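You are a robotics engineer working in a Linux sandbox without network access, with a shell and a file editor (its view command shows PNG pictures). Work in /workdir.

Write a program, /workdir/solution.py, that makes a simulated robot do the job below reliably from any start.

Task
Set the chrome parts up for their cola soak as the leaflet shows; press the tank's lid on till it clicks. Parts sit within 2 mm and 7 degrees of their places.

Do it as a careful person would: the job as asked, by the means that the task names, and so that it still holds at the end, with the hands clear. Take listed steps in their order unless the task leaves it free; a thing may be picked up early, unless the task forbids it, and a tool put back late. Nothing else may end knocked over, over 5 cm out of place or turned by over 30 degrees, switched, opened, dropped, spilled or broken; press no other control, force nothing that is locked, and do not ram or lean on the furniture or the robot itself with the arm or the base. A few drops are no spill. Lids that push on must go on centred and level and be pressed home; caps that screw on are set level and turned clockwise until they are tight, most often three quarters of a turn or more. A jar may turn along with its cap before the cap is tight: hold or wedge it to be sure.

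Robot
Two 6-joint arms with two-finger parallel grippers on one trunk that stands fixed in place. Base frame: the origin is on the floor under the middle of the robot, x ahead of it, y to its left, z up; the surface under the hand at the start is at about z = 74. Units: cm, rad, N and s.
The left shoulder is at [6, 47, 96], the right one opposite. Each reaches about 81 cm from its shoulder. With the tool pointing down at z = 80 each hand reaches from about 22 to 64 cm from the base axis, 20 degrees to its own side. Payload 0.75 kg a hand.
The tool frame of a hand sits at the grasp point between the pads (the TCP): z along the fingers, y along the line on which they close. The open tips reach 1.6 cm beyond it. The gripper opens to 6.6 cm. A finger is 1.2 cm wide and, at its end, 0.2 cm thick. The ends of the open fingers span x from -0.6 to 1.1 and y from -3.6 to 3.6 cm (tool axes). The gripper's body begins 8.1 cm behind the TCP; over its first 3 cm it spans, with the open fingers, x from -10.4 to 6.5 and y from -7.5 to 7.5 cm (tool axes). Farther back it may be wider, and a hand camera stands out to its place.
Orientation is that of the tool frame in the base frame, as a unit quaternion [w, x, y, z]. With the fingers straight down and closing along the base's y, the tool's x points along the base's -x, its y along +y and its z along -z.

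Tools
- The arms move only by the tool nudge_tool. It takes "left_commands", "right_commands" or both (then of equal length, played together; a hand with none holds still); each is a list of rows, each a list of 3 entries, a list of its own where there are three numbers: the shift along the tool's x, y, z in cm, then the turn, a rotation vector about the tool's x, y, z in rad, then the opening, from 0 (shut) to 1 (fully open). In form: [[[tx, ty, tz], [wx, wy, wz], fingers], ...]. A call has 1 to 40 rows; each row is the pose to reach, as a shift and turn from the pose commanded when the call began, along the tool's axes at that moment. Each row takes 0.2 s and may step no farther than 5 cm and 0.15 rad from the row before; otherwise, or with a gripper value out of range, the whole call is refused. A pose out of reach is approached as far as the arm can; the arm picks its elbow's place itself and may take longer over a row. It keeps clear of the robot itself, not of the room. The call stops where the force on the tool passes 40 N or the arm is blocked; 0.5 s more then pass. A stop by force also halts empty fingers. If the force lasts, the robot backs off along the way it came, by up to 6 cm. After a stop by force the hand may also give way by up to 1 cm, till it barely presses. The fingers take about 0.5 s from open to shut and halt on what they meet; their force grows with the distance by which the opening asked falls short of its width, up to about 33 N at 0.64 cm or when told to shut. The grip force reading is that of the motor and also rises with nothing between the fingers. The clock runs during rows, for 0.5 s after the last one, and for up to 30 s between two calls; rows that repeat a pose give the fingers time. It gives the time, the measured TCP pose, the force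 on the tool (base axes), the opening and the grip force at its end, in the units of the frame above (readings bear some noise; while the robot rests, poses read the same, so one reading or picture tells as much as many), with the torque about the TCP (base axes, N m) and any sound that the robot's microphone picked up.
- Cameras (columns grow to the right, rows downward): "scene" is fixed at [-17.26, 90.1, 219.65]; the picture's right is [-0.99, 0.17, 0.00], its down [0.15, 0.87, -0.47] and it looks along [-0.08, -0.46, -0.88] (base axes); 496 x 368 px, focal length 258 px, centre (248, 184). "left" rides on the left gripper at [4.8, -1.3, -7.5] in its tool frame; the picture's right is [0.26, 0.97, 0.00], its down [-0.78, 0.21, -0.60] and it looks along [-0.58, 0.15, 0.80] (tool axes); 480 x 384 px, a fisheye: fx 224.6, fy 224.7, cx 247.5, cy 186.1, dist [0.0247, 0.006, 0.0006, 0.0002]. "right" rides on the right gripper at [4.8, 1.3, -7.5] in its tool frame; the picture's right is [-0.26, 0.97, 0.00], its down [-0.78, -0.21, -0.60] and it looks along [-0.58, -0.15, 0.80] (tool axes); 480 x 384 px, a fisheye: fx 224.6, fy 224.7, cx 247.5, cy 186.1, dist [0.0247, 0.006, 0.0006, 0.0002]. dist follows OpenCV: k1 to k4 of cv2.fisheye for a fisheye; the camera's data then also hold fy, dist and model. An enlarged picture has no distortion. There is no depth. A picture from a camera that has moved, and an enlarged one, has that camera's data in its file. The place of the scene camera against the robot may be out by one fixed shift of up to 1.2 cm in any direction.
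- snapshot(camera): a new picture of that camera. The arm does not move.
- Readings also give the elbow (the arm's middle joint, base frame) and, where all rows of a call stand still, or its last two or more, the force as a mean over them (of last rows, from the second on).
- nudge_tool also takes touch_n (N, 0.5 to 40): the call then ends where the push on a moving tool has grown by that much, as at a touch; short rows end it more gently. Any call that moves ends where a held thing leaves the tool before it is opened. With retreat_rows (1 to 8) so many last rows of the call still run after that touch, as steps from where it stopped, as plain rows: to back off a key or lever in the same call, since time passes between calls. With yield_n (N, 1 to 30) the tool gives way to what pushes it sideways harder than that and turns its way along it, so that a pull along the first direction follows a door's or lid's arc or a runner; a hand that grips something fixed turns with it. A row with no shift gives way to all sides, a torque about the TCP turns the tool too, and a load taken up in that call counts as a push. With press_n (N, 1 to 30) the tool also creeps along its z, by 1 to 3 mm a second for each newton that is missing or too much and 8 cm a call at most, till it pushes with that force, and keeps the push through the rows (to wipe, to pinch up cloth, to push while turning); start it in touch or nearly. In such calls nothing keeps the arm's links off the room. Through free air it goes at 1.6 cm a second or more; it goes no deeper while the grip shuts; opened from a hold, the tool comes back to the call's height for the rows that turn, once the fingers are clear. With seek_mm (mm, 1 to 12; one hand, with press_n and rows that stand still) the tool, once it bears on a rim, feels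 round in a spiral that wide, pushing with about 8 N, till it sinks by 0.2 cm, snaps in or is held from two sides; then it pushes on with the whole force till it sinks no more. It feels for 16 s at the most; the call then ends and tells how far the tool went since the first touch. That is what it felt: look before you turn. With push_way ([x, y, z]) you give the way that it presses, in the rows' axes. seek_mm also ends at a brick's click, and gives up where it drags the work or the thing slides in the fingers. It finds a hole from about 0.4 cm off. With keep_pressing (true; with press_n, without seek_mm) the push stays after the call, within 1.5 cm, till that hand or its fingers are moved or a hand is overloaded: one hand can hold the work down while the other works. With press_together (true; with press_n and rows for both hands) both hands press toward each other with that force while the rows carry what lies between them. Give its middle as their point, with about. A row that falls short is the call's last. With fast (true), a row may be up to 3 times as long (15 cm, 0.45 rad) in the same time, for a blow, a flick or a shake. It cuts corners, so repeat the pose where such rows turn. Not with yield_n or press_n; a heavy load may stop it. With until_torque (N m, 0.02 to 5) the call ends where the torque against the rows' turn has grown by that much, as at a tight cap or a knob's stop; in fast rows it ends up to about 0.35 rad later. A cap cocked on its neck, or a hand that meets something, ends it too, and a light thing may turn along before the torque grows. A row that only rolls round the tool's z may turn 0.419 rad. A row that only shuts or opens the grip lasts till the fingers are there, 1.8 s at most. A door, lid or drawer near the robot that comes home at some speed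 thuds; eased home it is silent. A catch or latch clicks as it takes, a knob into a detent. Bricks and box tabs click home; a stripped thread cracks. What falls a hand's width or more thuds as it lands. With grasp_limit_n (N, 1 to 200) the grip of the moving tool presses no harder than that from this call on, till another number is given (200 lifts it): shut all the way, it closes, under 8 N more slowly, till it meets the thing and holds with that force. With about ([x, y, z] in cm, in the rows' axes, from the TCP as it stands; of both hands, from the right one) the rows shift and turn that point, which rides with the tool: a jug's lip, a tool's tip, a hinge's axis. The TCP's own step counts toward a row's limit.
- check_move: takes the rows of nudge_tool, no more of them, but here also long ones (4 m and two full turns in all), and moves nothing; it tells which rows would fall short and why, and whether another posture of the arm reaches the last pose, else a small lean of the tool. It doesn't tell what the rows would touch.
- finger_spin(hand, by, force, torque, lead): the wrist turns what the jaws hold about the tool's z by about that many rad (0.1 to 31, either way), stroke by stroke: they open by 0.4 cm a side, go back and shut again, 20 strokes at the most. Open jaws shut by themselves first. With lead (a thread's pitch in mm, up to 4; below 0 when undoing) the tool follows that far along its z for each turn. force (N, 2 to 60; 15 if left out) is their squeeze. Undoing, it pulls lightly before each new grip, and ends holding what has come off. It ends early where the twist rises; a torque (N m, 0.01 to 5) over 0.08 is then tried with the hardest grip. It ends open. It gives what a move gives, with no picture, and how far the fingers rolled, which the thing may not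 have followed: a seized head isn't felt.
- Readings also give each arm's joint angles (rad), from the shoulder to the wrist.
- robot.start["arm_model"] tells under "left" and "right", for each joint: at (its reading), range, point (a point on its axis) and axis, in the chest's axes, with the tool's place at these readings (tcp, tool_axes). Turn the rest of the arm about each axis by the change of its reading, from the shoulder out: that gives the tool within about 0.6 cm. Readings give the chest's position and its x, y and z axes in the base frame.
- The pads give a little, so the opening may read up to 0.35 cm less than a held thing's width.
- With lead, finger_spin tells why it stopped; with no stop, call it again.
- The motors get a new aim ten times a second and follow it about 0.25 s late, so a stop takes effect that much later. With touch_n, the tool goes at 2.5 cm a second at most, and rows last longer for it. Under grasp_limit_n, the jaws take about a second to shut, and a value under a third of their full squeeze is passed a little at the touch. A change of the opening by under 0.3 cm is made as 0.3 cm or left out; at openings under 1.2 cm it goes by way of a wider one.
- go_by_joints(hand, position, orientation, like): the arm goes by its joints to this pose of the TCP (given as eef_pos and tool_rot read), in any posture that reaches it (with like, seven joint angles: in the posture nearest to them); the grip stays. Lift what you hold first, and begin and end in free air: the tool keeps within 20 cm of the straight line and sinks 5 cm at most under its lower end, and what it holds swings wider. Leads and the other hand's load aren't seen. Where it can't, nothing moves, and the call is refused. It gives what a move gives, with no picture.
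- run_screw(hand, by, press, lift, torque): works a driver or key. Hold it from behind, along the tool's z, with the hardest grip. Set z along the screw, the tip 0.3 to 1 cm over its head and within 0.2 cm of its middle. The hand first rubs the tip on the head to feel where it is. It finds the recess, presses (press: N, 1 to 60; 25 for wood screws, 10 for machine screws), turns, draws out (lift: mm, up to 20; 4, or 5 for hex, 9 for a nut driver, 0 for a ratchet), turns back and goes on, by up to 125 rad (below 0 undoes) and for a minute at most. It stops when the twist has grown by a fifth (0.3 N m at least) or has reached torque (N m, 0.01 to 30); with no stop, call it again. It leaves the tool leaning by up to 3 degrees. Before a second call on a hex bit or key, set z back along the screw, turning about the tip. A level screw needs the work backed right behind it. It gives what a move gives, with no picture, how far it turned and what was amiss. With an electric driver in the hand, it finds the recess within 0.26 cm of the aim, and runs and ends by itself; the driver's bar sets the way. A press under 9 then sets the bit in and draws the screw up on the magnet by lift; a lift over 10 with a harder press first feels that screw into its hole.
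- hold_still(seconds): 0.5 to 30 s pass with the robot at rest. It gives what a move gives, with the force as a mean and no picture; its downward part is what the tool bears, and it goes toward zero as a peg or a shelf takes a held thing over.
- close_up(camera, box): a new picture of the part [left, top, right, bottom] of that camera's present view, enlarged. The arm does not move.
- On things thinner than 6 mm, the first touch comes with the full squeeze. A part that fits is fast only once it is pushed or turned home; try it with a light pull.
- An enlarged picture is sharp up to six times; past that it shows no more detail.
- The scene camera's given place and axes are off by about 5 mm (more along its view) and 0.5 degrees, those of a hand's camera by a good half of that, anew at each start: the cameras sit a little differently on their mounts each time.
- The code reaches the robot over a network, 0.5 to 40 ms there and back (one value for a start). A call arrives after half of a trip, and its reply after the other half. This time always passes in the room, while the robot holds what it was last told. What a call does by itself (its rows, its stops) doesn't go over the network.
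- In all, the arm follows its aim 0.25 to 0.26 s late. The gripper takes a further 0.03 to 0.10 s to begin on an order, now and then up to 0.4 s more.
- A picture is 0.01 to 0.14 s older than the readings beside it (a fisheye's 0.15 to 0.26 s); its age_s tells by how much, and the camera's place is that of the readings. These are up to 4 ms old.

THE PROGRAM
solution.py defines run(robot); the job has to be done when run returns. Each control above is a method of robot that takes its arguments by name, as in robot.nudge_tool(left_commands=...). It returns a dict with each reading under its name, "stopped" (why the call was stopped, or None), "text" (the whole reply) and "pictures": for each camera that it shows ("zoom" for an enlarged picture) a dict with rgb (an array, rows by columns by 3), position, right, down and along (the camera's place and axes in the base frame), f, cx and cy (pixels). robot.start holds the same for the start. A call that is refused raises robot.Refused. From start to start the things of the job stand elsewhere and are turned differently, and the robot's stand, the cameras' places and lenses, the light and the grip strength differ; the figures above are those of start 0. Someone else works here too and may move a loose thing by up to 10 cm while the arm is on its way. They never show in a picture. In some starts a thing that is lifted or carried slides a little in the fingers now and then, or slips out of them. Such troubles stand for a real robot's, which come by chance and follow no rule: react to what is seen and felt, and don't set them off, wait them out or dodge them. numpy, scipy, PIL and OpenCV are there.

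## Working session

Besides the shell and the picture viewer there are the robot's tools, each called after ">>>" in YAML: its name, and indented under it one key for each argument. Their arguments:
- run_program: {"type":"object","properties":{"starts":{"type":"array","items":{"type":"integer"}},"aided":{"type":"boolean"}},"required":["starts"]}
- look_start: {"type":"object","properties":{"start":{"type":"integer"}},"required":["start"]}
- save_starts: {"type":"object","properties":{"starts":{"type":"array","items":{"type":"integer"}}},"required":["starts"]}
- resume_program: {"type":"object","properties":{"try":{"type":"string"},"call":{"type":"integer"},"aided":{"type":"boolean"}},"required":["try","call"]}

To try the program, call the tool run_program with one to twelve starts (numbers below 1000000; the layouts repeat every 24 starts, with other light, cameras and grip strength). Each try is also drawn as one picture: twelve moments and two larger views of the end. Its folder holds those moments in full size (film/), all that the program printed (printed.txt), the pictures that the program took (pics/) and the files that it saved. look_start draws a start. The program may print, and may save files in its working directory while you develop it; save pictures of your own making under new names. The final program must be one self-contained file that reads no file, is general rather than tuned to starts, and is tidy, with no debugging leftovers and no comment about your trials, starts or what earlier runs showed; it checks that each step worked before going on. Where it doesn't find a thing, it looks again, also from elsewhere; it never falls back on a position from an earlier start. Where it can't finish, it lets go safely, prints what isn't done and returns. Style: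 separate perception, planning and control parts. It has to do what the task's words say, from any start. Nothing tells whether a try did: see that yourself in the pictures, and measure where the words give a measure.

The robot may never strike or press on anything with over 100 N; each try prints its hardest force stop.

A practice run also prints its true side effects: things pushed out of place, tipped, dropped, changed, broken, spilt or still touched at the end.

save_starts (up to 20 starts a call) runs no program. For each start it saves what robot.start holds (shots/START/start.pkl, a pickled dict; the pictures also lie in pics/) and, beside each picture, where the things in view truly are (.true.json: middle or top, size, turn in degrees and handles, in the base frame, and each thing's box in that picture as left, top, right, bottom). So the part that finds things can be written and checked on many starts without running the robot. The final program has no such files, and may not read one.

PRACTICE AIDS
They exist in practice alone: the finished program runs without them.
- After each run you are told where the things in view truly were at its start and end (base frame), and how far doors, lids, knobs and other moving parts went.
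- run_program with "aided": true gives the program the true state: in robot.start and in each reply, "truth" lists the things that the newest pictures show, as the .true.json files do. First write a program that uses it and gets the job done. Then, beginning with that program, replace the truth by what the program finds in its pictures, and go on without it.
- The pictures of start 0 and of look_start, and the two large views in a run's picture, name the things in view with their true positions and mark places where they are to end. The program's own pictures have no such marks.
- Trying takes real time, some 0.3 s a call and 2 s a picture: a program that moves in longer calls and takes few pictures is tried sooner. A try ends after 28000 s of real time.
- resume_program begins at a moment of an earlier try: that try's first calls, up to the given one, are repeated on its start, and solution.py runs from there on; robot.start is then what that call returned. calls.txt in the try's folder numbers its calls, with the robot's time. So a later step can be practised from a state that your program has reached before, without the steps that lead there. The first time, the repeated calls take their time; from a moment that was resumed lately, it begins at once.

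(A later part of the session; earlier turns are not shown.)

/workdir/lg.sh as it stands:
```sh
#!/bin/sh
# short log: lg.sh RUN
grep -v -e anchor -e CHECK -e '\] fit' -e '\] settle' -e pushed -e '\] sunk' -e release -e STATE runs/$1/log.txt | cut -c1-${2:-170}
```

```bash
cd /workdir; ls runs | tail -12; wc -l src/*; ./lg.sh 030_start13 160 | tail -90
```

```text
026_start7
026_start8
027_start2
027_start6
028_start2
029_start4
030_start10
030_start11
030_start13
030_start14
030_start15
030_start16
   107 src/10_geometry.py
   162 src/20_shapes.py
   135 src/25_kinds.py
   129 src/30_view.py
   135 src/35_fit.py
   172 src/40_find.py
    85 src/45_detect.py
   143 src/50_kin.py
    63 src/55_calibrate.py
    70 src/60_room.py
   249 src/65_plan.py
   190 src/70_arm.py
   144 src/75_eyes.py
   230 src/80_hands.py
   211 src/90_job.py
  2225 total
[593] pick right rack 0.3 tilt 13
[606] insert right rack rack 
[619] height rack 0.08 (0.5 0.2 0.0 mm; 0.4 0.4 0.1 deg)
[624] check_load
[635] height rim 0.05 (0.2 0.5 0.3 mm; 0.7 -0.4 -15.0 deg)
[635] height rim 0.04 (0.1 0.1 0.3 mm; 0.8 -0.3 -165.0 deg)
[635] height grille 0.04 (-0.5 0.5 0.2 mm; -0.1 0.6 -179.9 deg)
[635] height bumper 0.67 (0.4 1.4 5.5 mm; -1.3 0.2 -0.1 deg)
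[635] pick right bumper 0.3 tilt 1
[652] TROUBLE Trouble('the fingers stand at 0.0 cm and do not hold the bumper')
[657] take_stock
[707] STOCK ack(45.6 -6.5 77.4 -80/0) lid(60.3 -27.7 76.0 90/0) nel(37.6 -29.5 76.6 1/2) ank(45.6 -6.5 77.6 -80/0) and(45.8 -25.7 75.6 -0/0) rim(44.8 -1.9 76.4 
[707] check_load
[718] height rim 0.03 (0.5 0.4 0.1 mm; 0.5 -0.4 -15.0 deg)
[718] height rim 0.05 (0.2 0.1 0.3 mm; 0.9 -0.7 -165.0 deg)
[718] height grille 0.03 (-0.2 0.5 0.2 mm; -0.8 -0.5 179.9 deg)
[718] make_room 
[718] TROUBLE Trouble('no hand can bring the bumper to its place')
[718] take_stock
[763] STOCK ack(45.6 -6.5 77.4 -80/0) lid(60.3 -27.7 76.0 90/0) nel(37.6 -29.5 76.6 1/2) ank(45.6 -6.5 77.6 -80/0) and(45.8 -25.7 75.6 -0/0) rim(44.8 -1.9 76.4 
[763] check_load
[774] height rim 0.05 (0.3 0.0 0.2 mm; 0.5 -0.7 -15.0 deg)
[774] height rim 0.05 (-0.1 0.0 0.3 mm; 0.6 -1.0 -165.0 deg)
[774] height grille 0.02 (-0.2 0.2 0.0 mm; 0.2 0.6 179.6 deg)
[774] make_room 
[774] TROUBLE Trouble('no hand can bring the bumper to its place')
[774] take_stock
[819] STOCK ack(45.6 -6.5 77.4 -80/0) lid(60.3 -27.7 76.0 90/0) nel(37.6 -29.5 76.6 1/2) ank(45.5 -6.5 77.6 -80/0) and(45.8 -25.7 75.6 -0/0) rim(44.8 -1.9 76.4 
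[819] check_load
[830] height rim 0.05 (0.3 -0.0 0.3 mm; 0.4 -0.7 -15.0 deg)
[830] height rim 0.05 (-0.1 0.0 0.3 mm; 0.5 -0.9 -165.0 deg)
[830] height grille 0.04 (-0.4 -0.0 -0.0 mm; 1.0 1.0 179.6 deg)
[830] make_room 
[830] TROUBLE Trouble('no hand can bring the bumper to its place')
[830] take_stock
[880] STOCK ack(45.6 -6.5 77.4 -80/0) lid(60.3 -27.7 76.0 90/0) nel(37.6 -29.5 76.6 1/2) ank(45.5 -6.5 77.6 -80/0) and(45.8 -25.7 75.6 -0/0) rim(44.8 -1.9 76.4 
[880] check_load
[890] height rim 0.07 (0.2 -0.2 0.4 mm; 0.7 -0.8 -15.0 deg)
[890] height rim 0.07 (0.0 -0.3 0.3 mm; 0.6 -1.9 -165.0 deg)
[890] height grille 0.07 (-0.4 -0.1 -0.2 mm; 1.4 2.1 179.9 deg)
[890] make_room 
[890] TROUBLE Trouble('no hand can bring the bumper to its place')
[890] take_stock
[935] STOCK ack(45.6 -6.5 77.4 -80/1) lid(60.3 -27.7 76.0 90/0) nel(37.6 -29.5 76.6 1/2) ank(45.5 -6.5 77.6 -80/0) and(45.8 -25.7 75.6 -0/0) rim(44.8 -1.9 76.4 
[935] check_load
[946] height rim 0.06 (0.3 0.0 0.3 mm; 0.5 -0.8 -15.0 deg)
[946] height rim 0.05 (-0.1 0.1 0.3 mm; 0.5 -0.8 -165.0 deg)
[946] height grille 0.04 (-0.6 -0.2 -0.2 mm; 1.9 1.4 179.6 deg)
[946] make_room 
[946] TROUBLE Trouble('no hand can bring the bumper to its place')
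[946] take_stock
[991] STOCK ack(45.6 -6.5 77.4 -80/0) lid(60.3 -27.7 76.0 90/0) nel(37.6 -29.5 76.6 1/2) ank(45.5 -6.5 77.6 -80/0) and(45.8 -25.7 75.6 -0/0) rim(44.8 -1.9 76.4 
[991] check_load
[1002] height rim 0.06 (0.3 0.0 0.3 mm; 0.5 -0.8 -15.0 deg)
[1002] height rim 0.05 (-0.1 0.1 0.3 mm; 0.5 -0.7 -165.0 deg)
[1002] height grille 0.04 (-0.8 -0.2 -0.2 mm; 2.4 1.6 179.6 deg)
[1002] make_room 
[1002] TROUBLE Trouble('no hand can bring the bumper to its place')
[1002] take_stock
[1052] STOCK ack(45.6 -6.5 77.4 -80/0) lid(60.3 -27.7 76.0 90/0) nel(37.6 -29.5 76.6 1/2) ank(45.5 -6.5 77.6 -80/0) and(45.8 -25.7 75.6 -0/0) rim(44.8 -1.9 76.4
[1052] check_load
[1063] height rim 0.05 (0.6 0.4 0.3 mm; 0.3 -0.5 -15.0 deg)
[1063] height rim 0.05 (0.2 0.4 0.4 mm; 0.4 0.3 -165.0 deg)
[1063] height grille -0.01 (-0.9 -0.0 -0.3 mm; 1.8 0.2 179.8 deg)
[1063] make_room 
[1063] TROUBLE Trouble('no hand can bring the bumper to its place')
[1063] take_stock
[1108] STOCK ack(45.6 -6.5 77.5 -80/0) lid(60.3 -27.7 76.0 90/0) nel(37.6 -29.5 76.6 1/2) ank(45.6 -6.5 77.7 -80/0) and(45.8 -25.7 75.6 -0/0) rim(44.8 -1.8 76.5
[1108] check_load
[1119] height rim 0.05 (0.3 -0.0 0.3 mm; 0.4 -0.8 -15.0 deg)
[1119] height rim 0.05 (-0.1 0.1 0.3 mm; 0.4 -0.8 -165.0 deg)
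[1119] height grille 0.05 (-0.9 -0.3 -0.3 mm; 2.7 1.8 179.5 deg)
[1119] make_room 
[1119] TROUBLE Trouble('no hand can bring the bumper to its place')
[1119] take_stock
[1169] STOCK ack(45.6 -6.5 77.4 -80/0) lid(60.3 -27.7 76.0 90/0) nel(37.6 -29.5 76.6 1/2) ank(45.5 -6.5 77.6 -80/0) and(45.8 -25.7 75.6 -0/0) rim(44.8 -1.9 76.4
[1169] check_load
[1180] height rim 0.05 (0.5 0.4 0.3 mm; 0.2 -0.6 -15.0 deg)
[1180] height rim 0.06 (0.1 0.4 0.5 mm; 0.3 0.3 -165.0 deg)
[1180] height grille -0.02 (-1.0 -0.2 -0.4 mm; 2.3 0.3 179.6 deg)
[1180] make_room 
[1180] TROUBLE Trouble('no hand can bring the bumper to its place')
[1180] take_stock
[1225] STOCK ack(45.6 -6.5 77.5 -80/0) lid(60.3 -27.7 76.0 90/0) nel(37.6 -29.5 76.6 1/2) ank(45.5 -6.5 77.7 -80/0) and(45.8 -25.7 75.6 -0/0) rim(44.8 -1.8 76.6
[1225] check_load
[1236] height rim 0.05 (0.3 -0.0 0.2 mm; 0.4 -0.8 -15.0 deg)
[1236] height rim 0.06 (-0.1 -0.0 0.3 mm; 0.4 -1.0 -165.0 deg)
[1236] height grille 0.05 (-0.9 -0.4 -0.4 mm; 2.9 2.2 179.5 deg)
[1236] make_room 
[1236] TROUBLE Trouble('no hand can bring the bumper to its place')
```

```bash
cd /workdir; cat src/90*
```

```text
# ======================================================================================
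# The job
# ======================================================================================

KINDS = [rack_kind, lid_kind, funnel_kind, tank_kind, stand_kind, rim_kind, rim_kind, grille_kind, bumper_kind]


class Job:
    """Works through the leaflet's steps; after a trouble it takes stock anew and goes on from there."""

    def __init__(self, robot):
        self.arms = [Arm(robot, side) for side in ('left', 'right')]
        self.room = Room()
        self.eyes = Eyes(robot, self.arms, self.room)
        self.hands = Hands(self.arms, self.eyes, self.room)
        self.station = None
        self.stuck = []
        self.bias = np.zeros(3)
        self.sure = self.load_checked = False

    def open_seats(self):
        return [seat for seat in SEATS if all(thing.seat is not seat for thing in self.room.things)]

    def missing(self):
        kinds = list(KINDS)
        for thing in self.room.things:
            kinds.remove(thing.kind)
        return kinds

    def confirmed(self, thing):
        """Whether a close look bears out a newly found thing."""
        try:
            view = self.hands.look_at(thing)
            self.eyes.standing(view, thing, 0.35)
            if thing.kind is rim_kind:
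                self.eyes.face_of([self.eyes.enlarged(view, thing)], thing)
        except Trouble:
            self.room.forget(thing)
        return thing in self.room.things

    def take_stock(self):
        room, views, refuted = self.room, self.eyes.survey(), []
        self.eyes.recheck(views)
        for attempt in range(5):
            if set(self.missing()) <= {stand_kind}:
                break
            if attempt in (2, 4):
                views += self.eyes.survey()
            found = detect(views, room.board, self.missing(), room.things, refuted)
            room.things += found
            refuted += [thing for thing in found if thing.kind.colour == 'grey' and not self.confirmed(thing)]
        tank, funnel = room.one(tank_kind), room.one(funnel_kind)
        if tank is None:
            raise Trouble('the tank is not to be seen')
        if tank.T[0, 1] < 0 and not room.load(tank):
            tank.T = tank.T @ pose(rotation=rot_z(np.pi))
        if not room.one(stand_kind) and funnel and funnel.loose and tilt_of(funnel.T) < 0.3:
            room.things.append(Thing(stand_kind, levelled(funnel.T, room.board.ground(*funnel.T[:2, 3]))))
            funnel.carrier, funnel.local, funnel.seat = room.things[-1], STAND_SEAT.local, STAND_SEAT
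        self.sure, self.load_checked = True, False

    def aside(self, thing, station):
        """A plan that moves a thing out of the way: upright if that can be done, else as it lies."""
        for rest in (np.eye(3), thing.kind.rest_at(thing.T)):
            if plan := direct_plan(self.room, self.arms, thing, *parking_places(self.room, self.arms, thing, station, rest)):
                return plan

    def bring_tank(self):
        """Moves one thing out of the tank's way, or, when the way is free, draws the tank to its station."""
        tank = self.room.one(tank_kind)
        station, blocking = plan_station(self.room, self.arms, self.stuck)
        if not np.allclose(station, tank.T):
            while blocking:
                plan = best_of(self.aside(thing, station) for thing in blocking)
                if plan is None:
                    self.stuck += blocking
                    return
                self.hands.move(plan)
                blocking.remove(plan.thing)
            self.hands.drag(tank, station)
        self.station, self.stuck = tank.T, []

    def make_room(self, things):
        """Moves whatever stands next to things that no hand can get at."""
        room, tank = self.room, self.room.one(tank_kind)
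        for thing in things:
            thing.detours = 0
        near = [(gap_between(thing.kind.body, thing.T, other.kind.body, other.T), other) for thing in things
                for other in room.things if other is not thing and other.loose and other.kind.grips]
        for gap, other in sorted(near, key=lambda pair: pair[0]):
            if gap < 4 and other is tank:
                self.station, self.stuck = None, list(things)
                return
            if gap < 4 and (plan := self.aside(other, tank.T)):
                return self.hands.move(plan)
        raise Trouble(f'no hand can bring the {things[0].kind.name} to its place')

    def advance(self, seat):
        """Seats a part, or first moves it or its neighbours so that this can be done."""
        things = [thing for thing in self.room.things if thing.kind is seat.kind and thing.loose]
        if not things:
            raise Trouble(f'the {seat.kind.name} is not to be seen')
        plan, arrives = seating_plan(self.room, self.arms, things, seat)
        if plan is None:
            self.make_room(things)
        elif arrives:
            self.hands.pick(plan)
            self.seat_held(plan.arm, plan.thing, seat)
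        else:
            plan.thing.detours += 1
            self.hands.move(plan)

    def seat_held(self, arm, thing, seat, offset=(0, 0, 0)):
        host = self.room.one(seat.host_kind)
        if thing.kind is lid_kind:
            self.hands.close_lid(arm, thing, seat)
        else:
            self.hands.insert(arm, thing, seat, offset)
        self.hands.release(arm, thing, host)
        thing.seat, thing.seatings = seat, thing.seatings + 1
        thing.local = min(seat.local @ thing.kind.turns, key=lambda T: np.linalg.norm(difference(T, thing.local)))
        if thing.rides(self.room.one(rack_kind)) or thing.kind is rack_kind:
            self.load_checked = False
            return
        view = self.eyes.view(arm)
        if thing.kind is lid_kind:
            self.eyes.through_lid(view)
        else:
            self.eyes.standing(view, host, 0.15)
        self.eyes.standing(view, thing, 0.15)

    def check_load(self):
        """Looks into the tank from two sides. A part that is not down in its place has to be seated anew."""
        tank, rack = self.room.one(tank_kind), self.room.one(rack_kind)
        views, closer = [], []
        for _ in range(2):
            views.append(self.hands.look_at(tank, *views))
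            closer.append(self.eyes.enlarged(views[-1], rack))
        self.eyes.contents(views, closer)
        for part in self.room.load(rack):
            if part.seat and part.height_over(rack.T @ part.seat.local) > 0.4 + 0.08 * part.seatings:
                part.seat = None
        self.load_checked = True

    def rack_centred(self):
        rack = self.room.one(rack_kind)
        return np.linalg.norm(rack.local[:2, 3]) < 0.1 + 0.008 * rack.seatings and abs(yaw_of(rack.local)) < 2.5 * DEG

    def centre_rack(self):
        """The rack has play in the tank, and may have shifted while it was loaded."""
        tank, rack = self.room.one(tank_kind), self.room.one(rack_kind)
        plan = direct_plan(self.room, self.arms, rack, SEATS[0].poses(tank.T))
        if plan is None or rack.seatings > 9:
            raise Trouble('the rack does not sit in the middle of the tank')
        self.bias = (self.bias - 0.6 * rack.local[:3, 3] * [1, 1, 0] * (rack.seatings > 1)).clip(-0.15, 0.15)
        self.hands.pick(plan)
        self.seat_held(plan.arm, rack, SEATS[0], self.bias)

    def next_step(self):
        seat, tank = self.open_seats()[0], self.room.one(tank_kind)
        if not self.sure:
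            self.take_stock()
        elif self.station is None or np.linalg.norm(difference(tank.T, self.station)) > 2.5:
            self.bring_tank()
        elif seat in SEATS[1:6] and not self.load_checked:
            self.check_load()
        elif seat.kind is lid_kind and not self.rack_centred():
            self.centre_rack()
        else:
            self.advance(seat)

    def let_go(self, lost):
        """Frees the hands after a trouble and forgets what is not where it was."""
        for arm in self.arms:
            for thing in [thing for thing in self.room.things if thing.carrier is arm]:
                try:
                    if thing.kind is tank_kind:
                        self.hands.release(arm, thing)
                    elif thing.kind is rack_kind and self.room.load(thing):
                        self.hands.release(arm, thing, self.room.one(tank_kind))
                        thing.seat = SEATS[0]
                    else:
                        self.hands.put_away(arm, thing)
                except Trouble:
                    self.room.forget(thing)
            if arm.gap < FULL_OPENING:
                self.hands.withdraw(arm, arm.opening + RELEASE)
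        if lost and not self.room.load(lost):
            self.room.forget(lost)

    def run(self):
        troubles = 0
        for _ in range(100):
            if not self.open_seats() or troubles == 12:
                break
            try:
                self.next_step()
            except Exception as trouble:
                print('Trouble:', trouble)
                troubles, self.sure = troubles + 1, False
                self.let_go(getattr(trouble, 'lost', None))
        for arm in self.arms:
            arm.park()
        for seat in self.open_seats():
            print('Not done:', seat.name)


def run(robot):
    Job(robot).run()
```

```bash
cd /workdir; ./lg.sh 030_start13 200 | head -75; cat src/80*
```

```text
[0] take_stock
[72] STOCK ack(35.3 12.6 76.7 -104/4) lid(60.3 -27.7 76.0 90/0) nel(37.6 -29.5 76.6 1/2) ank(58.3 -4.2 77.6 -90/0) and(45.8 -25.7 75.6 -0/0) rim(41.7 -1.2 75.5 0/0) rim(46.7 28.6 75.5 1/0) lle(38.7 -1
[72] bring_tank
[72] move right grille 1.0 tilt 11
[72] pick right grille 1.0 tilt 11
[104] move right rim 1.1 tilt 13
[104] pick right rim 1.1 tilt 13
[135] drag tank 
[135] pick right tank 0.8 tilt 20
[162] pick right rack 1.5 tilt 29
[173] insert right rack rack 
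[197] height rack 0.10 (0.5 0.0 0.5 mm; -0.1 -0.3 -0.0 deg)
[202] check_load
[214] pick right rim 0.6 tilt 13
[226] insert right rim rim 
[259] height rim 0.03 (-0.3 -0.3 0.2 mm; -0.4 0.2 0.0 deg)
[264] check_load
[275] height rim 0.01 (-0.0 0.2 0.1 mm; 0.1 -0.1 -15.0 deg)
[275] move left rim 1.5 tilt 6
[275] pick left rim 1.5 tilt 6
[305] pick right rim 0.6 tilt 13
[319] insert right rim rim 
[350] height rim 0.04 (0.5 0.1 0.2 mm; 0.4 -0.1 -0.5 deg)
[355] check_load
[366] height rim 0.05 (-0.4 -0.2 0.3 mm; 0.6 -0.5 -15.0 deg)
[366] height rim 0.05 (0.2 -0.2 0.2 mm; 0.2 -1.4 -165.0 deg)
[366] pick right grille 0.5 tilt 13
[380] insert right grille grille 
[410] height grille -0.03 (0.8 -1.4 -2.9 mm; -4.0 -0.2 -0.2 deg)
[415] check_load
[426] height rim 0.04 (-0.1 0.2 0.2 mm; 0.5 -0.3 -15.0 deg)
[426] height rim 0.04 (0.4 0.2 0.2 mm; 0.9 -0.2 -165.0 deg)
[426] height grille 0.02 (0.1 0.4 0.0 mm; -1.3 -0.4 179.9 deg)
[426] move left bumper 2.0 tilt 20
[426] pick left bumper 2.0 tilt 20
[461] pick right bumper 0.3 tilt 0
[476] TROUBLE Trouble('the fingers did not get round the bumper')
[476] take_stock
[522] STOCK ack(45.6 -6.6 77.4 -80/0) lid(60.3 -27.7 76.0 90/0) nel(37.6 -29.5 76.6 1/2) ank(45.6 -6.5 77.6 -80/0) and(45.8 -25.7 75.6 -0/0) rim(44.8 -2.0 76.4 -95/1) rim(46.4 -11.3 76.4 115/1) lle(49
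[522] check_load
[533] height rim 0.05 (-0.4 -0.1 0.2 mm; 0.5 -0.6 -15.0 deg)
[533] height rim 0.05 (0.1 0.1 0.3 mm; 0.6 -0.9 -165.0 deg)
[533] height grille 0.02 (0.1 0.2 -0.1 mm; -0.1 0.6 179.6 deg)
[533] pick right bumper 0.3 tilt 0
[548] insert right bumper bumper 
[577] height bumper 0.04 (-0.5 0.3 0.1 mm; -0.4 0.8 0.1 deg)
[582] check_load
[593] height rim 0.07 (-0.4 -0.0 0.3 mm; 1.2 -0.6 -15.0 deg)
[593] height rim 0.05 (0.3 -0.2 0.2 mm; 1.4 -0.9 -165.0 deg)
[593] height grille 0.03 (-0.2 0.2 0.0 mm; -0.1 -0.6 -179.8 deg)
[593] height bumper -0.04 (0.1 0.6 -2.4 mm; 1.9 0.9 -0.1 deg)
[593] centre_rack
[593] pick right rack 0.3 tilt 13
[606] insert right rack rack 
[619] height rack 0.08 (0.5 0.2 0.0 mm; 0.4 0.4 0.1 deg)
[624] check_load
[635] height rim 0.05 (0.2 0.5 0.3 mm; 0.7 -0.4 -15.0 deg)
[635] height rim 0.04 (0.1 0.1 0.3 mm; 0.8 -0.3 -165.0 deg)
[635] height grille 0.04 (-0.5 0.5 0.2 mm; -0.1 0.6 -179.9 deg)
[635] height bumper 0.67 (0.4 1.4 5.5 mm; -1.3 0.2 -0.1 deg)
[635] pick right bumper 0.3 tilt 1
[652] TROUBLE Trouble('the fingers stand at 0.0 cm and do not hold the bumper')
[657] take_stock
[707] STOCK ack(45.6 -6.5 77.4 -80/0) lid(60.3 -27.7 76.0 90/0) nel(37.6 -29.5 76.6 1/2) ank(45.6 -6.5 77.6 -80/0) and(45.8 -25.7 75.6 -0/0) rim(44.8 -1.9 76.4 -95/1) rim(46.5 -11.1 76.4 115/1) lle(49
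[707] check_load
[718] height rim 0.03 (0.5 0.4 0.1 mm; 0.5 -0.4 -15.0 deg)
[718] height rim 0.05 (0.2 0.1 0.3 mm; 0.9 -0.7 -165.0 deg)
[718] height grille 0.03 (-0.2 0.5 0.2 mm; -0.8 -0.5 179.9 deg)
[718] make_room 
[718] TROUBLE Trouble('no hand can bring the bumper to its place')
[718] take_stock
[763] STOCK ack(45.6 -6.5 77.4 -80/0) lid(60.3 -27.7 76.0 90/0) nel(37.6 -29.5 76.6 1/2) ank(45.6 -6.5 77.6 -80/0) and(45.8 -25.7 75.6 -0/0) rim(44.8 -1.9 76.4 -95/1) rim(46.5 -11.1 76.4 115/1) lle(49
[763] check_load
[774] height rim 0.05 (0.3 0.0 0.2 mm; 0.5 -0.7 -15.0 deg)
[774] height rim 0.05 (-0.1 0.0 0.3 mm; 0.6 -1.0 -165.0 deg)


# ======================================================================================
# Control: picking, carrying and fitting
# ======================================================================================

HOOK = 0.7  # how far the leaning lid's low corner is under its middle


def tool_for(thing, T, height=0.0):
    """The tool's pose that puts the held thing so high over T."""
    return raised(T, height) @ inv(thing.local)


def weights_for(thing):
    """How much each error of a held thing's pose counts: three shifts and three turns."""
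    radius = thing.kind.body.radius
    return np.array([1, 1, 0.4, 4, 4, 0.8 * radius * bool(thing.kind.period) + 0.5])


class Hands:
    """The skills of the two arms, each checked by the cameras and the readings."""

    def __init__(self, arms, eyes, room):
        self.arms, self.eyes, self.room = arms, eyes, room

    def travel(self, arm, goal):
        for other in self.arms:
            if other is not arm:
                other.park()
        vias = self.room.route(arm, goal)
        stopped = arm.line(vias[0]) if vias[0][2, 3] > arm.T[2, 3] + 0.5 else None
        stopped = stopped or arm.follow([arm.cal.joints(via) for via in vias[1:]])
        if stopped:
            raise Trouble(f'the {arm.side} arm was stopped on its way: {stopped}')
        arm.line(goal)

    def look_at(self, thing, earlier=None):
        """A view of a thing from above, by the arm that has the better one."""
        _, arm, tool = viewpoint(self.arms, thing, earlier)
        self.travel(arm, tool)
        return self.eyes.view(arm)

    def check_grip(self, arm, thing):
        if abs(arm.opening - thing.width + 0.1) > min(0.55, 0.5 * thing.width + 0.1):
            raise Trouble(f'the fingers stand at {arm.opening:.1f} cm and do not hold the {thing.kind.name}', thing)

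    def close_on(self, arm, thing, grip, way):
        """Brings the fingers round a thing from the given side and shuts them."""
        tool = thing.T @ grip.T
        arm.grip(grip.gap)
        arm.line(shifted(tool, 2.8 * way))
        arm.settle(shifted(tool, 2.8 * way), 0.25, 2)
        arm.settle(shifted(tool, 1.2 * way), 0.1 if grip.gap < grip.width + 1 else 0.2, 4)
        arm.settle(tool, 0.14, 4, np.array([1, 1, 0.8, 2, 2, 3]))
        if np.linalg.norm(arm.T[:3, 3] - tool[:3, 3]) > 0.45:
            raise Trouble(f'the fingers did not get round the {thing.kind.name}')
        arm.relax()
        arm.grip(0)
        thing.width = grip.width
        self.check_grip(arm, thing)
        thing.ride(arm)
        thing.seat, thing.local = None, shifted(thing.local, -Y * apply(thing.local @ grip.T, PINCH)[1])
        thing.gripped = thing.local

    def withdraw(self, arm, gap, way=UP):
        """Opens the fingers that far and draws the hand away."""
        arm.relax()
        arm.grip(np.clip(gap, 1.3, FULL_OPENING))
        tool = arm.T
        arm.close_in(shifted(tool, 2.0 * way), np.array([1, 1, 0.4, 2, 2, 3]))
        arm.line(shifted(tool, (HOVER + 1.5) * way))
        arm.grip(FULL_OPENING)

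    def release(self, arm, thing, host=None):
        """Lets a thing go, with the fingers as wide as there is room for."""
        thing.ride(host)
        gaps = [gap for gap in thing.width + np.array([0.8, 1.2, 1.6])
                if self.room.gaps(hand_parts(arm.T, gap)[:2], [thing]).min() > 0.25]
        self.withdraw(arm, max(gaps, default=thing.width + RELEASE))

    def pick(self, plan):
        arm, thing = plan.arm, plan.thing
        if plan.offer:
            return self.hand_over(plan)
        thing.T = plan.poses[0]
        self.travel(arm, raised(thing.T @ plan.grip.T, HOVER))
        expected = thing.middle
        self.eyes.standing(self.eyes.view(arm), thing, 0.25, 0.8)
        if np.linalg.norm(thing.middle - expected) > 1:
            raise Trouble(f'the {thing.kind.name} is not quite where it was')
        self.close_on(arm, thing, plan.grip, UP)

    def hand_over(self, plan):
        giver, taker, thing = plan.offer.arm, plan.arm, plan.thing
        self.pick(plan.offer)
        self.travel(giver, tool_for(thing, plan.poses[0]))
        self.regard(giver, thing)
        tool = thing.T @ plan.grip.T
        taker.swing(tool @ pose(-13 * UP))
        taker.line(tool @ pose(-HOVER * UP))
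        self.eyes.offered(self.eyes.view(taker), thing)
        self.close_on(taker, thing, plan.grip, -tool[:3, 2])
        self.withdraw(giver, plan.offer.grip.width + 2 * RELEASE, -giver.T[:3, 2])
        giver.park()
        self.regard(taker, thing)

    def regard(self, arm, thing, host=None):
        """Looks how a thing sits in the fingers, and where its host is."""
        self.check_grip(arm, thing)
        view = self.eyes.view(arm)
        self.eyes.held(view, thing)
        if thing.kind is lid_kind and host:
            self.eyes.through_lid(view)
        elif host:
            self.eyes.standing(view, host, 0.15)

    def best_goal(self, arm, thing, goals, extra=0.0):
        """Of some poses for the held thing, the one that suits its present grip best."""
        plan = cheapest(Access(self.room, arm, thing, goals, False, [Grip(inv(thing.local), thing.width)], extra))
        if plan is None:
            raise Trouble(f'the {thing.kind.name} cannot be set down as it is held')
        return plan.poses[0]

    def let_down(self, arm, thing, goal):
        """Lowers the held thing till the ground bears it, and lets it go."""
        weights = weights_for(thing) * [0.5, 0.5, 1, 1, 1, 0.3]
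        arm.settle(tool_for(thing, goal, 0.5), 0.1, 3, weights)
        arm.sink(tool_for(thing, goal), weights, force=3)
        self.release(arm, thing)
        thing.T = pose(np.r_[thing.T[:2, 3], goal[2, 3]], goal[:3, :3])

    def move(self, plan):
        """Takes a thing to another place on the ground."""
        arm, thing, goal = plan.arm, plan.thing, plan.poses[1]
        self.pick(plan)
        self.travel(arm, tool_for(thing, goal, 1.5))
        self.regard(arm, thing)
        self.let_down(arm, thing, goal)
        self.eyes.standing(self.eyes.view(arm), thing, 0.25)

    def put_away(self, arm, thing):
        """Sets what a hand still holds down at the nearest free place that its grip allows."""
        self.check_grip(arm, thing)
        places, costs = free_places(self.room, thing, thing.kind.rest_at(thing.T))
        goal = self.best_goal(arm, thing, (places[:, None] @ thing.kind.turns).reshape(-1, 4, 4),
                              np.repeat(costs, len(thing.kind.turns)))
        self.travel(arm, tool_for(thing, goal, 1.5))
        self.let_down(arm, thing, goal)

    def drag(self, tank, station):
        plan = best_of(cheapest(Access(self.room, arm, tank, [tank.T], True),
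                                Access(self.room, arm, tank, [station], False)) for arm in self.arms)
        if plan is None:
            raise Trouble('the tank is out of reach')
        arm = plan.arm
        self.pick(plan)
        arm.line(raised(arm.T, 0.4))
        arm.line(tool_for(tank, station, 0.4), 0.8)
        arm.line(tool_for(tank, station))
        self.release(arm, tank)
        tank.T = levelled(tank.T, BOARD_Z)
        self.eyes.standing(self.look_at(tank), tank, 0.5)

    def lower(self, arm, tool, weights):
        """Goes straight down through free air in exact steps."""
        drop = arm.T[2, 3] - tool[2, 3]
        for height in np.linspace(drop, 0, int(abs(drop) / 2.2) + 2)[1:]:
            arm.close_in(raised(tool, height), weights)

    def bring_over(self, arm, thing, seat):
        """Brings the held thing to just over its seat; returns its goal in the host's frame."""
        host = self.room.one(seat.host_kind)
        for goal in seat.poses(np.eye(4)):
            step = difference(host.T @ goal, thing.T)
            if np.linalg.norm(step[:3]) < 1.2 and np.linalg.norm(step[3:]) < 0.2:
                return goal
        goal = inv(host.T) @ self.best_goal(arm, thing, seat.poses(host.T))
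        hover = max(seat.depth + 2.5, BOARD_Z + TANK_TOP + 1.3 - (host.T @ goal)[2, 3])
        self.travel(arm, tool_for(thing, host.T @ goal, hover))
        self.regard(arm, thing, None if thing.kind is rack_kind else host)
        arm.settle(tool_for(thing, host.T @ goal, hover), 0.2, 2, weights_for(thing))
        self.lower(arm, tool_for(thing, host.T @ goal, seat.depth + 1), weights_for(thing))
        return goal

    def line_up(self, arm, thing, host, goal, depth):
        """Brings the held thing exactly over a goal on its host, just clear of it."""
        weights = weights_for(thing)
        arm.settle(tool_for(thing, host.T @ goal, depth + 0.45), 0.1, 4, weights)
        self.regard(arm, thing, host)
        arm.settle(tool_for(thing, host.T @ goal, depth + 0.35), 0.06, 4, weights)

    def insert(self, arm, thing, seat, offset=(0, 0, 0)):
        """Lets the held thing into its seat; where it lands on an edge, it is tried a little to each side."""
        host, goal = self.room.one(seat.host_kind), shifted(self.bring_over(arm, thing, seat), offset)
        for x, y in 0.07 * np.array([(0, 0), (0, 0), (0, 1), (0, -1), (1, 0), (-1, 0), (0, 0)]):
            self.line_up(arm, thing, host, shifted(goal, (x, y, 0)), seat.depth)
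            arm.sink(tool_for(thing, host.T @ shifted(goal, (x, y, 0))), weights_for(thing))
            self.regard(arm, thing, host)
            if thing.height_over(host.T @ goal) < max(0.4, 0.3 * seat.depth):
                return
        raise Trouble(f'the {thing.kind.name} does not go into its place')

    def close_lid(self, arm, lid, seat):
        """The lid fits closely. So one corner is hung over the tank and kept drawn home while the lid is levelled."""
        tank, goal, weights = self.room.one(tank_kind), self.bring_over(arm, lid, seat), weights_for(lid)
        arm.heard = ''
        for corner in np.array([(1, 1, 0), (-1, -1, 0), (1, -1, 0), (-1, 1, 0)]):
            lean = np.cross(UP, corner * HOOK / [16.4, 12.4, 1])
            self.line_up(arm, lid, tank, moved(goal, np.r_[0.25 * corner, lean]), seat.depth + HOOK)
            for share, drawn in ((1, 0), (1, 0.3), (1, 0.45), (1, 0.45), (0.75, 0.45), (0.5, 0.45), (0.25, 0.45), (0, 0.4)):
                aim = tank.T @ moved(goal, np.r_[(seat.depth - 0.5 + share * HOOK) * UP, share * lean])
                aim[:2, 3] = lid.T[:2, 3] - drawn * (tank.T[:3, :3] @ corner)[:2]
                arm.close_in(tool_for(lid, aim), weights * [1, 1, 2, 1, 1, 1], 0)
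            level = tank.T @ goal
            level[:2, 3] = lid.T[:2, 3]
            arm.sink(tool_for(lid, level), weights)
            self.regard(arm, lid, tank)
            if lid.height_over(tank.T @ goal) < 0.55:
                return self.press_home(arm, lid)
        raise Trouble('the lid does not go over the tank')

    def press_home(self, arm, lid):
        """Presses the held lid down, harder and harder, till it clicks."""
        tool = arm.T
        for push in range(6, 40, 4):
            arm.close_in(raised(tool, arm.T[2, 3] - tool[2, 3]), weights_for(lid), push)
            if 'click' in arm.heard or 'snap' in arm.heard:
                return
        raise Trouble('the lid did not click')
```

```bash
cd /workdir; cat src/75* src/25*
```

```text
# ======================================================================================
# Perception on the robot: looking at the room and at single things
# ======================================================================================

SURVEY_SPOTS = np.array([(42, 36), (57, 34), (57, 19), (54, 4), (44, 15), (34, 4), (34, 22)])
SURVEY_HEIGHT = 98.0
SURE = dict(yellow=0.2, blue=0.25, red=0.25, wood=0.2, glass=0.2, grey=0.2)  # the least quality of a true fit


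class Eyes:
    """Takes pictures with the hands' cameras and keeps the things' poses up to date."""

    def __init__(self, robot, arms, room):
        self.robot, self.arms, self.room = robot, arms, room
        self.rounds = 0

    def shoot(self, arm):
        arm.read(self.robot.hold_still(seconds=0.5))
        return Shot(self.robot.snapshot(camera=arm.side)['pictures'][arm.side], arm.q, arm.opening)

    def view(self, arm):
        shot = self.shoot(arm)
        anchor(arm.cal, shot, self.room.board.origin)
        view = shot.view(arm.cal)
        view.camera = arm.side
        view.blockers += [(*part, 0.15) for other in self.arms if other is not arm
                          for part in hand_parts(other.T, other.opening)]
        self.room.board.mute(view)
        return view

    def enlarged(self, view, thing):
        """A closer picture of a thing, if it is small in the view that a camera has now."""
        uv = view.project(apply(thing.T, thing.kind.shape.corners))
        size = view.rgb.shape[1::-1]
        half = int(np.ptp(uv, axis=0).max() / 2) + 18
        if half > 130:
            return view
        x, y = np.clip((uv.max(0) + uv.min(0)) / 2, half, np.subtract(size, half)).astype(int).tolist()
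        reply = self.robot.close_up(camera=view.camera, box=[x - half, y - half, x + half, y + half])
        closer = View(reply['pictures']['zoom'], view.T)
        closer.blockers = view.blockers
        self.room.board.mute(closer)
        return closer

    def tour(self, arm, take):
        """Takes a picture from each of the spots over one arm's half of the table; each round has other spots."""
        shift = 2.5 * min(self.rounds, 1) * np.array([np.cos(2.4 * self.rounds), np.sin(2.4 * self.rounds)])
        pictures = []
        for x, y in SURVEY_SPOTS + shift:
            for _, tool in lookouts(arm, (x, y * arm.sign, SURVEY_HEIGHT))[:1]:
                arm.swing(tool)
                pictures.append(take(arm))
        arm.park()
        return pictures

    def survey(self):
        """Views of the whole work area. The first ones also calibrate the arms and show the board."""
        for arm in self.arms:
            arm.park()
        self.rounds += 1
        if self.room.board:
            return [view for arm in self.arms for view in self.tour(arm, self.view)]
        origin, views = calibrate(self.arms, {arm: self.tour(arm, self.shoot) for arm in self.arms})
        self.room.board = Board(views, origin)
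        for view in views:
            self.room.board.mute(view)
        return views

    def recheck(self, views):
        """Forgets the things that the views do not show where they were; a loaded tank is sought at once."""
        room = self.room
        for thing in [thing for thing in room.things if thing.loose]:
            load = room.load(thing)
            mark = max([thing] + load, key=lambda part: (part.kind is lid_kind, part.kind is rack_kind, part.middle[2]))
            if fit_in_survey(views, room.board, mark.kind, mark.T).quality > 0.2:
                continue
            room.forget(thing)
            for found in detect(views, room.board, [tank_kind], room.things) if load and thing.kind is tank_kind else ():
                thing.T = min(found.T @ tank_kind.turns, key=lambda T: abs(wrap(yaw_of(T) - yaw_of(thing.T))))
                room.things += [thing] + load

    def fit(self, views, thing, *spreads):
        """Fits a thing in views, leaving out what other things hide of it. A wider spread has to fit better."""
        blockers = [(LID_FRAME if other.kind is lid_kind else other.kind.body, other.T, 0.1)
                    for other in self.room.things if other is not thing and other.kind is not tank_kind]
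        fits = [fit_shape(thing.kind.shape, thing.T, views, spread, blockers) for spread in spreads]
        return max(fits, key=lambda fit: fit.quality * 0.93 ** fits.index(fit))

    def update(self, views, thing, *spreads):
        fit = self.fit(views, thing, *spreads)
        if fit.quality < SURE[thing.kind.colour]:
            raise Trouble(f'the {thing.kind.name} does not show where it should be', thing)
        thing.T = fit.T

    def standing(self, view, thing, *shifts):
        """Sharpens the pose of a thing that stands on the ground or on its host, within about these shifts."""
        board, upright = self.room.board, tilt_of(thing.T) < 0.5
        turns = [45 * shift / thing.kind.body.radius if thing.kind.period or not upright else 0.01 for shift in shifts]
        if thing.seat:
            thing.local = levelled(thing.local, thing.seat.local[2, 3])
        elif upright and not thing.carrier and not board.astride(thing.kind.body, thing.T):
            thing.T = levelled(thing.T, board.ground(*thing.T[:2, 3]))
        spreads = [spread_of(np.eye(3), (shift, shift, 0.04), (0.4, 0.4, turn)) if thing.carrier
                   else ground_spread(board, thing.kind, thing.T, shift, turn) for shift, turn in zip(shifts, turns)]
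        self.update([self.enlarged(view, thing)], thing, *spreads)

    def face_of(self, views, rim):
        """A rim has the same outline either way up; its spokes tell which it is."""
        if abs(rim.T[2, 2]) > 0.8 and any(shows_spokes(view, rim.T) for view in views) != (rim.T[2, 2] > 0):
            rim.T = rim.T @ pose(2 * RIM.middle, UPSIDE_DOWN)

    def contents(self, views, closer):
        """Measures the tank, the rack and its parts in views from two sides, which tell their heights as well."""
        tank, rack = self.room.one(tank_kind), self.room.one(rack_kind)
        self.update(views, tank, spread_of(np.eye(3), (0.2, 0.2, 0.04), (0.4, 0.4, 1)))
        self.update(closer, rack, spread_of(np.eye(3), (0.2, 0.2, 0.08), (0.6, 0.6, 1.2)))
        for part in self.room.load(rack):
            turns = (0.7, 3, 1) if part.kind in SLOTTED else (4, 4, 0.01)
            self.update(closer, part, spread_of(rack.T[:3, :3], (0.1, 0.1, 0.05), np.minimum(turns, 1)),
                        spread_of(rack.T[:3, :3], (0.2, 0.15, 0.4), turns))
            if part.kind is rim_kind:
                self.face_of(closer, part)

    def through_lid(self, view):
        """Sharpens the tank's pose by the rack in it, which shows through the lid's window."""
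        tank, rack = self.room.one(tank_kind), self.room.one(rack_kind)
        fit = self.fit([self.enlarged(view, rack)], rack, spread_of(np.eye(3), (0.15, 0.15, 0.03), (0.3, 0.3, 1)))
        if fit.quality < 0.12:
            raise Trouble('the tank does not show where it should be')
        tank.T = fit.T @ inv(rack.local)

    def held(self, view, thing):
        """Measures how a thing sits in the fingers; it may have slid along their faces."""
        tool = thing.carrier.T
        thing.local = moved(thing.gripped, difference(thing.local, thing.gripped) * [1, 0, 1, 0, 1, 0])
        spreads = [spread_of(tool[:3, :3], (shift, 0.03, shift), (1, turn, 1.2), apply(tool, PINCH) - thing.T[:3, 3])
                   for shift, turn in ((0.12, 2), (0.35, 8))]
        self.update([self.enlarged(view, thing)], thing, *spreads)

    def offered(self, view, thing):
        """Measures where a thing is that the other hand holds out."""
        self.update([self.enlarged(view, thing)], thing, spread_of(np.eye(3), 0.2, 1.5, thing.middle - thing.T[:3, 3]))


# ======================================================================================
# The kinds of things: how they look, how they may lie and where they may be gripped
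# ======================================================================================

PINCH = np.array([0.3, 0, 1.2])  # the spot between the fingertips, in the tool frame
X, Y = np.eye(3)[:2]
TILTS = (-45, -36, -28, -20, -13, -6, 0, 6, 13, 20, 28, 36, 45)
ALL_ROUND = TILTS + tuple(range(55, 310, 14))


class Grip:
    """The tool's pose in a thing's frame, the thing's width there, and the opening with which the fingers come."""

    def __init__(self, T, width, cost=0.0):
        self.T, self.width, self.cost = T, width, cost
        self.gap = min(FULL_OPENING, width + 1.6)

    def clears(self, body):
        return all(gap_between(shape, T, body, np.eye(4)) > (0.8 if shape is WRIST else 0.02)
                   for shape, T in hand_parts(self.T, self.gap))


def pinches(point, closing, approach, width, tilts=TILTS, cost=0.0, ways=(1, -1)):
    """The grips at a point with the hand either way round, and tilted about the line on which it closes."""
    frames = [np.stack([way * np.cross(closing, approach), way * closing, approach], 1) @ rot_y(tilt * DEG)
              for way in ways for tilt in tilts]
    return [Grip(pose(point - R @ PINCH, R), width, cost) for R in frames]


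class Kind:
    """A kind of thing. It looks the same after a turn by period about its z; rests are the ways it may lie.

    It is put into its place by one of the seating grips; the rough ones only serve to move it or set it upright."""

    def __init__(self, name, shape, colour, period, seating=(), rests=(), body=None, rough=()):
        self.name, self.shape, self.colour, self.period = name, shape, colour, period
        self.body = body or shape
        self.seating = [grip for grip in seating if grip.clears(self.body)]
        self.grips = self.seating + [grip for grip in rough if grip.clears(self.body)]
        self.rests = [np.eye(3)] + list(rests)
        self.turns = np.array([pose(rotation=rot_z(a)) for a in np.arange(0, 6.28, period or 15 * DEG)])

    def rest_at(self, T):
        return min(self.rests + [UPSIDE_DOWN] * (not self.period), key=lambda rest: abs(rest[2, 2] - T[2, 2]))


ON_SIDE, UPSIDE_DOWN = rot_x(90 * DEG), rot_x(180 * DEG)

tank_kind = Kind('tank', TANK, 'glass', np.pi, body=TANK_WALLS,
                 rough=[grip for x in (-5, 0, 5) for grip in pinches((x, -6.02, 4.8), Y, -UP, 0.33, cost=abs(x) / 20)]
                 + [grip for x in (-8.02, 8.02) for y in (-3, 0) for grip in pinches((x, y, 4.8), X, -UP, 0.33, cost=0.4)])
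rack_kind = Kind('rack', RACK, 'yellow', 2 * np.pi,
                 pinches((0, 0, 3.3), Y, -UP, 1.0) + pinches((0, 0, 3.3), X, -UP, 2.4, cost=2))
lid_kind = Kind('lid', LID, 'blue', np.pi,
                [grip for a in np.arange(0, 180, 15) for grip in pinches((0, 0, 1.95), rot_z(a * DEG) @ Y, -UP, 3.0)])
stand_kind = Kind('funnel stand', STAND, 'wood', 0)
funnel_kind = Kind('funnel', FUNNEL, 'red', 0, pinches((0, 0, 4.45), Y, -UP, 5.4, ALL_ROUND),
                   [rot_y(63 * DEG), UPSIDE_DOWN])
rim_kind = Kind('rim', RIM, 'grey', 0, pinches((0, 0, 1.05), Y, -UP, 3.6, ALL_ROUND), [rot_y(90 * DEG)])
grille_kind = Kind('grille', GRILLE, 'grey', np.pi, pinches((0, 0, 2.3), Y, -UP, 1.2), [ON_SIDE],
                   rough=[grip for x in (-2.8, 2.8) for grip in pinches((x, 0.1, 1.5), UP, -Y, 3.0)])
bumper_kind = Kind('bumper', BUMPER, 'grey', np.pi, rests=[ON_SIDE],
                   seating=pinches((0, 0, 2.42), X, -UP, 6.2, range(-15, 16, 5), ways=[1]),
                   rough=[grip for x in (-2.7, 2.7) for grip in pinches((x, 0, 1.95), Y, -UP, 1.4)]
                   + [grip for x in (-4.6, 4.6) for grip in pinches((x, 0.05, 0.95), UP, -Y, 1.9)])
SLOTTED = (grille_kind, bumper_kind)


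class Seat:
    """A part's place on its host, and how deep it sinks in there.

    entries are the part's poses as it goes in, relative to its place."""

    def __init__(self, name, kind, host_kind, position, depth, entries=None):
        self.name, self.kind, self.host_kind, self.local, self.depth = name, kind, host_kind, pose(position), depth
        self.entries = kind.turns if entries is None else entries
        self.host_in_tank = raised(np.eye(4), {rack_kind: TANK_FLOOR, lid_kind: LID_SEAT}.get(host_kind, 0))

    def poses(self, host):
        return host @ self.local @ self.entries


# The grille goes in leaning about its inner edge, which keeps the fingers off the tank's wall.
# The bumper goes in one way round, so that the hand's camera is over the tank and not behind its wall.
GRILLE_LEAN = pose((0, -0.6, 0), rot_x(5 * DEG)) @ pose((0, 0.6, 0))
SEATS = [Seat('the rack into the tank', rack_kind, tank_kind, (0, 0, TANK_FLOOR), 0.1),
         Seat('a rim onto the left peg', rim_kind, rack_kind, (*PEGS[0], PLATE_TOP), PEG_TOP - PLATE_TOP),
         Seat('a rim onto the right peg', rim_kind, rack_kind, (*PEGS[1], PLATE_TOP), PEG_TOP - PLATE_TOP),
         Seat('the grille into the short slot', grille_kind, rack_kind, (*GRILLE_SLOT, PLATE_TOP), SLOT_DEPTH,
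              GRILLE_LEAN @ grille_kind.turns),
         Seat('the bumper into the long slot', bumper_kind, rack_kind, (*BUMPER_SLOT, PLATE_TOP), SLOT_DEPTH,
              bumper_kind.turns[:1]),
         Seat('the lid onto the tank', lid_kind, tank_kind, (0, 0, LID_SEAT), TANK_TOP - LID_SEAT),
         Seat("the funnel into the lid's neck", funnel_kind, lid_kind, (0, 0, NECK_TOP - SPOUT), SPOUT)]
STAND_SEAT = Seat('the funnel into its stand', funnel_kind, stand_kind, (0, 0, 2.0 - SPOUT), SPOUT)


class Thing:
    """A thing in the room. It stands by itself, or rides with its carrier: another thing or a hand."""

    def __init__(self, kind, T):
        self.kind, self.carrier, self.local = kind, None, T
        self.seat = self.width = self.gripped = None
        self.detours = self.seatings = 0

    @property
    def T(self):
        return self.local if self.carrier is None else self.carrier.T @ self.local

    @T.setter
    def T(self, T):
        self.local = T if self.carrier is None else inv(self.carrier.T) @ T

    def ride(self, carrier):
        T = self.T
        self.carrier = carrier
        self.T = T

    @property
    def loose(self):
        return self.seat not in SEATS

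    def rides(self, carrier):
        return self.carrier is carrier or (isinstance(self.carrier, Thing) and self.carrier.rides(carrier))

    @property
    def middle(self):
        return apply(self.T, self.kind.body.middle)

    def height_over(self, T):
        """How far the thing's highest corner is over where it would be at T."""
        corners = self.kind.body.corners
        return (apply(self.T, corners) - apply(T, corners))[:, 2].max()
```

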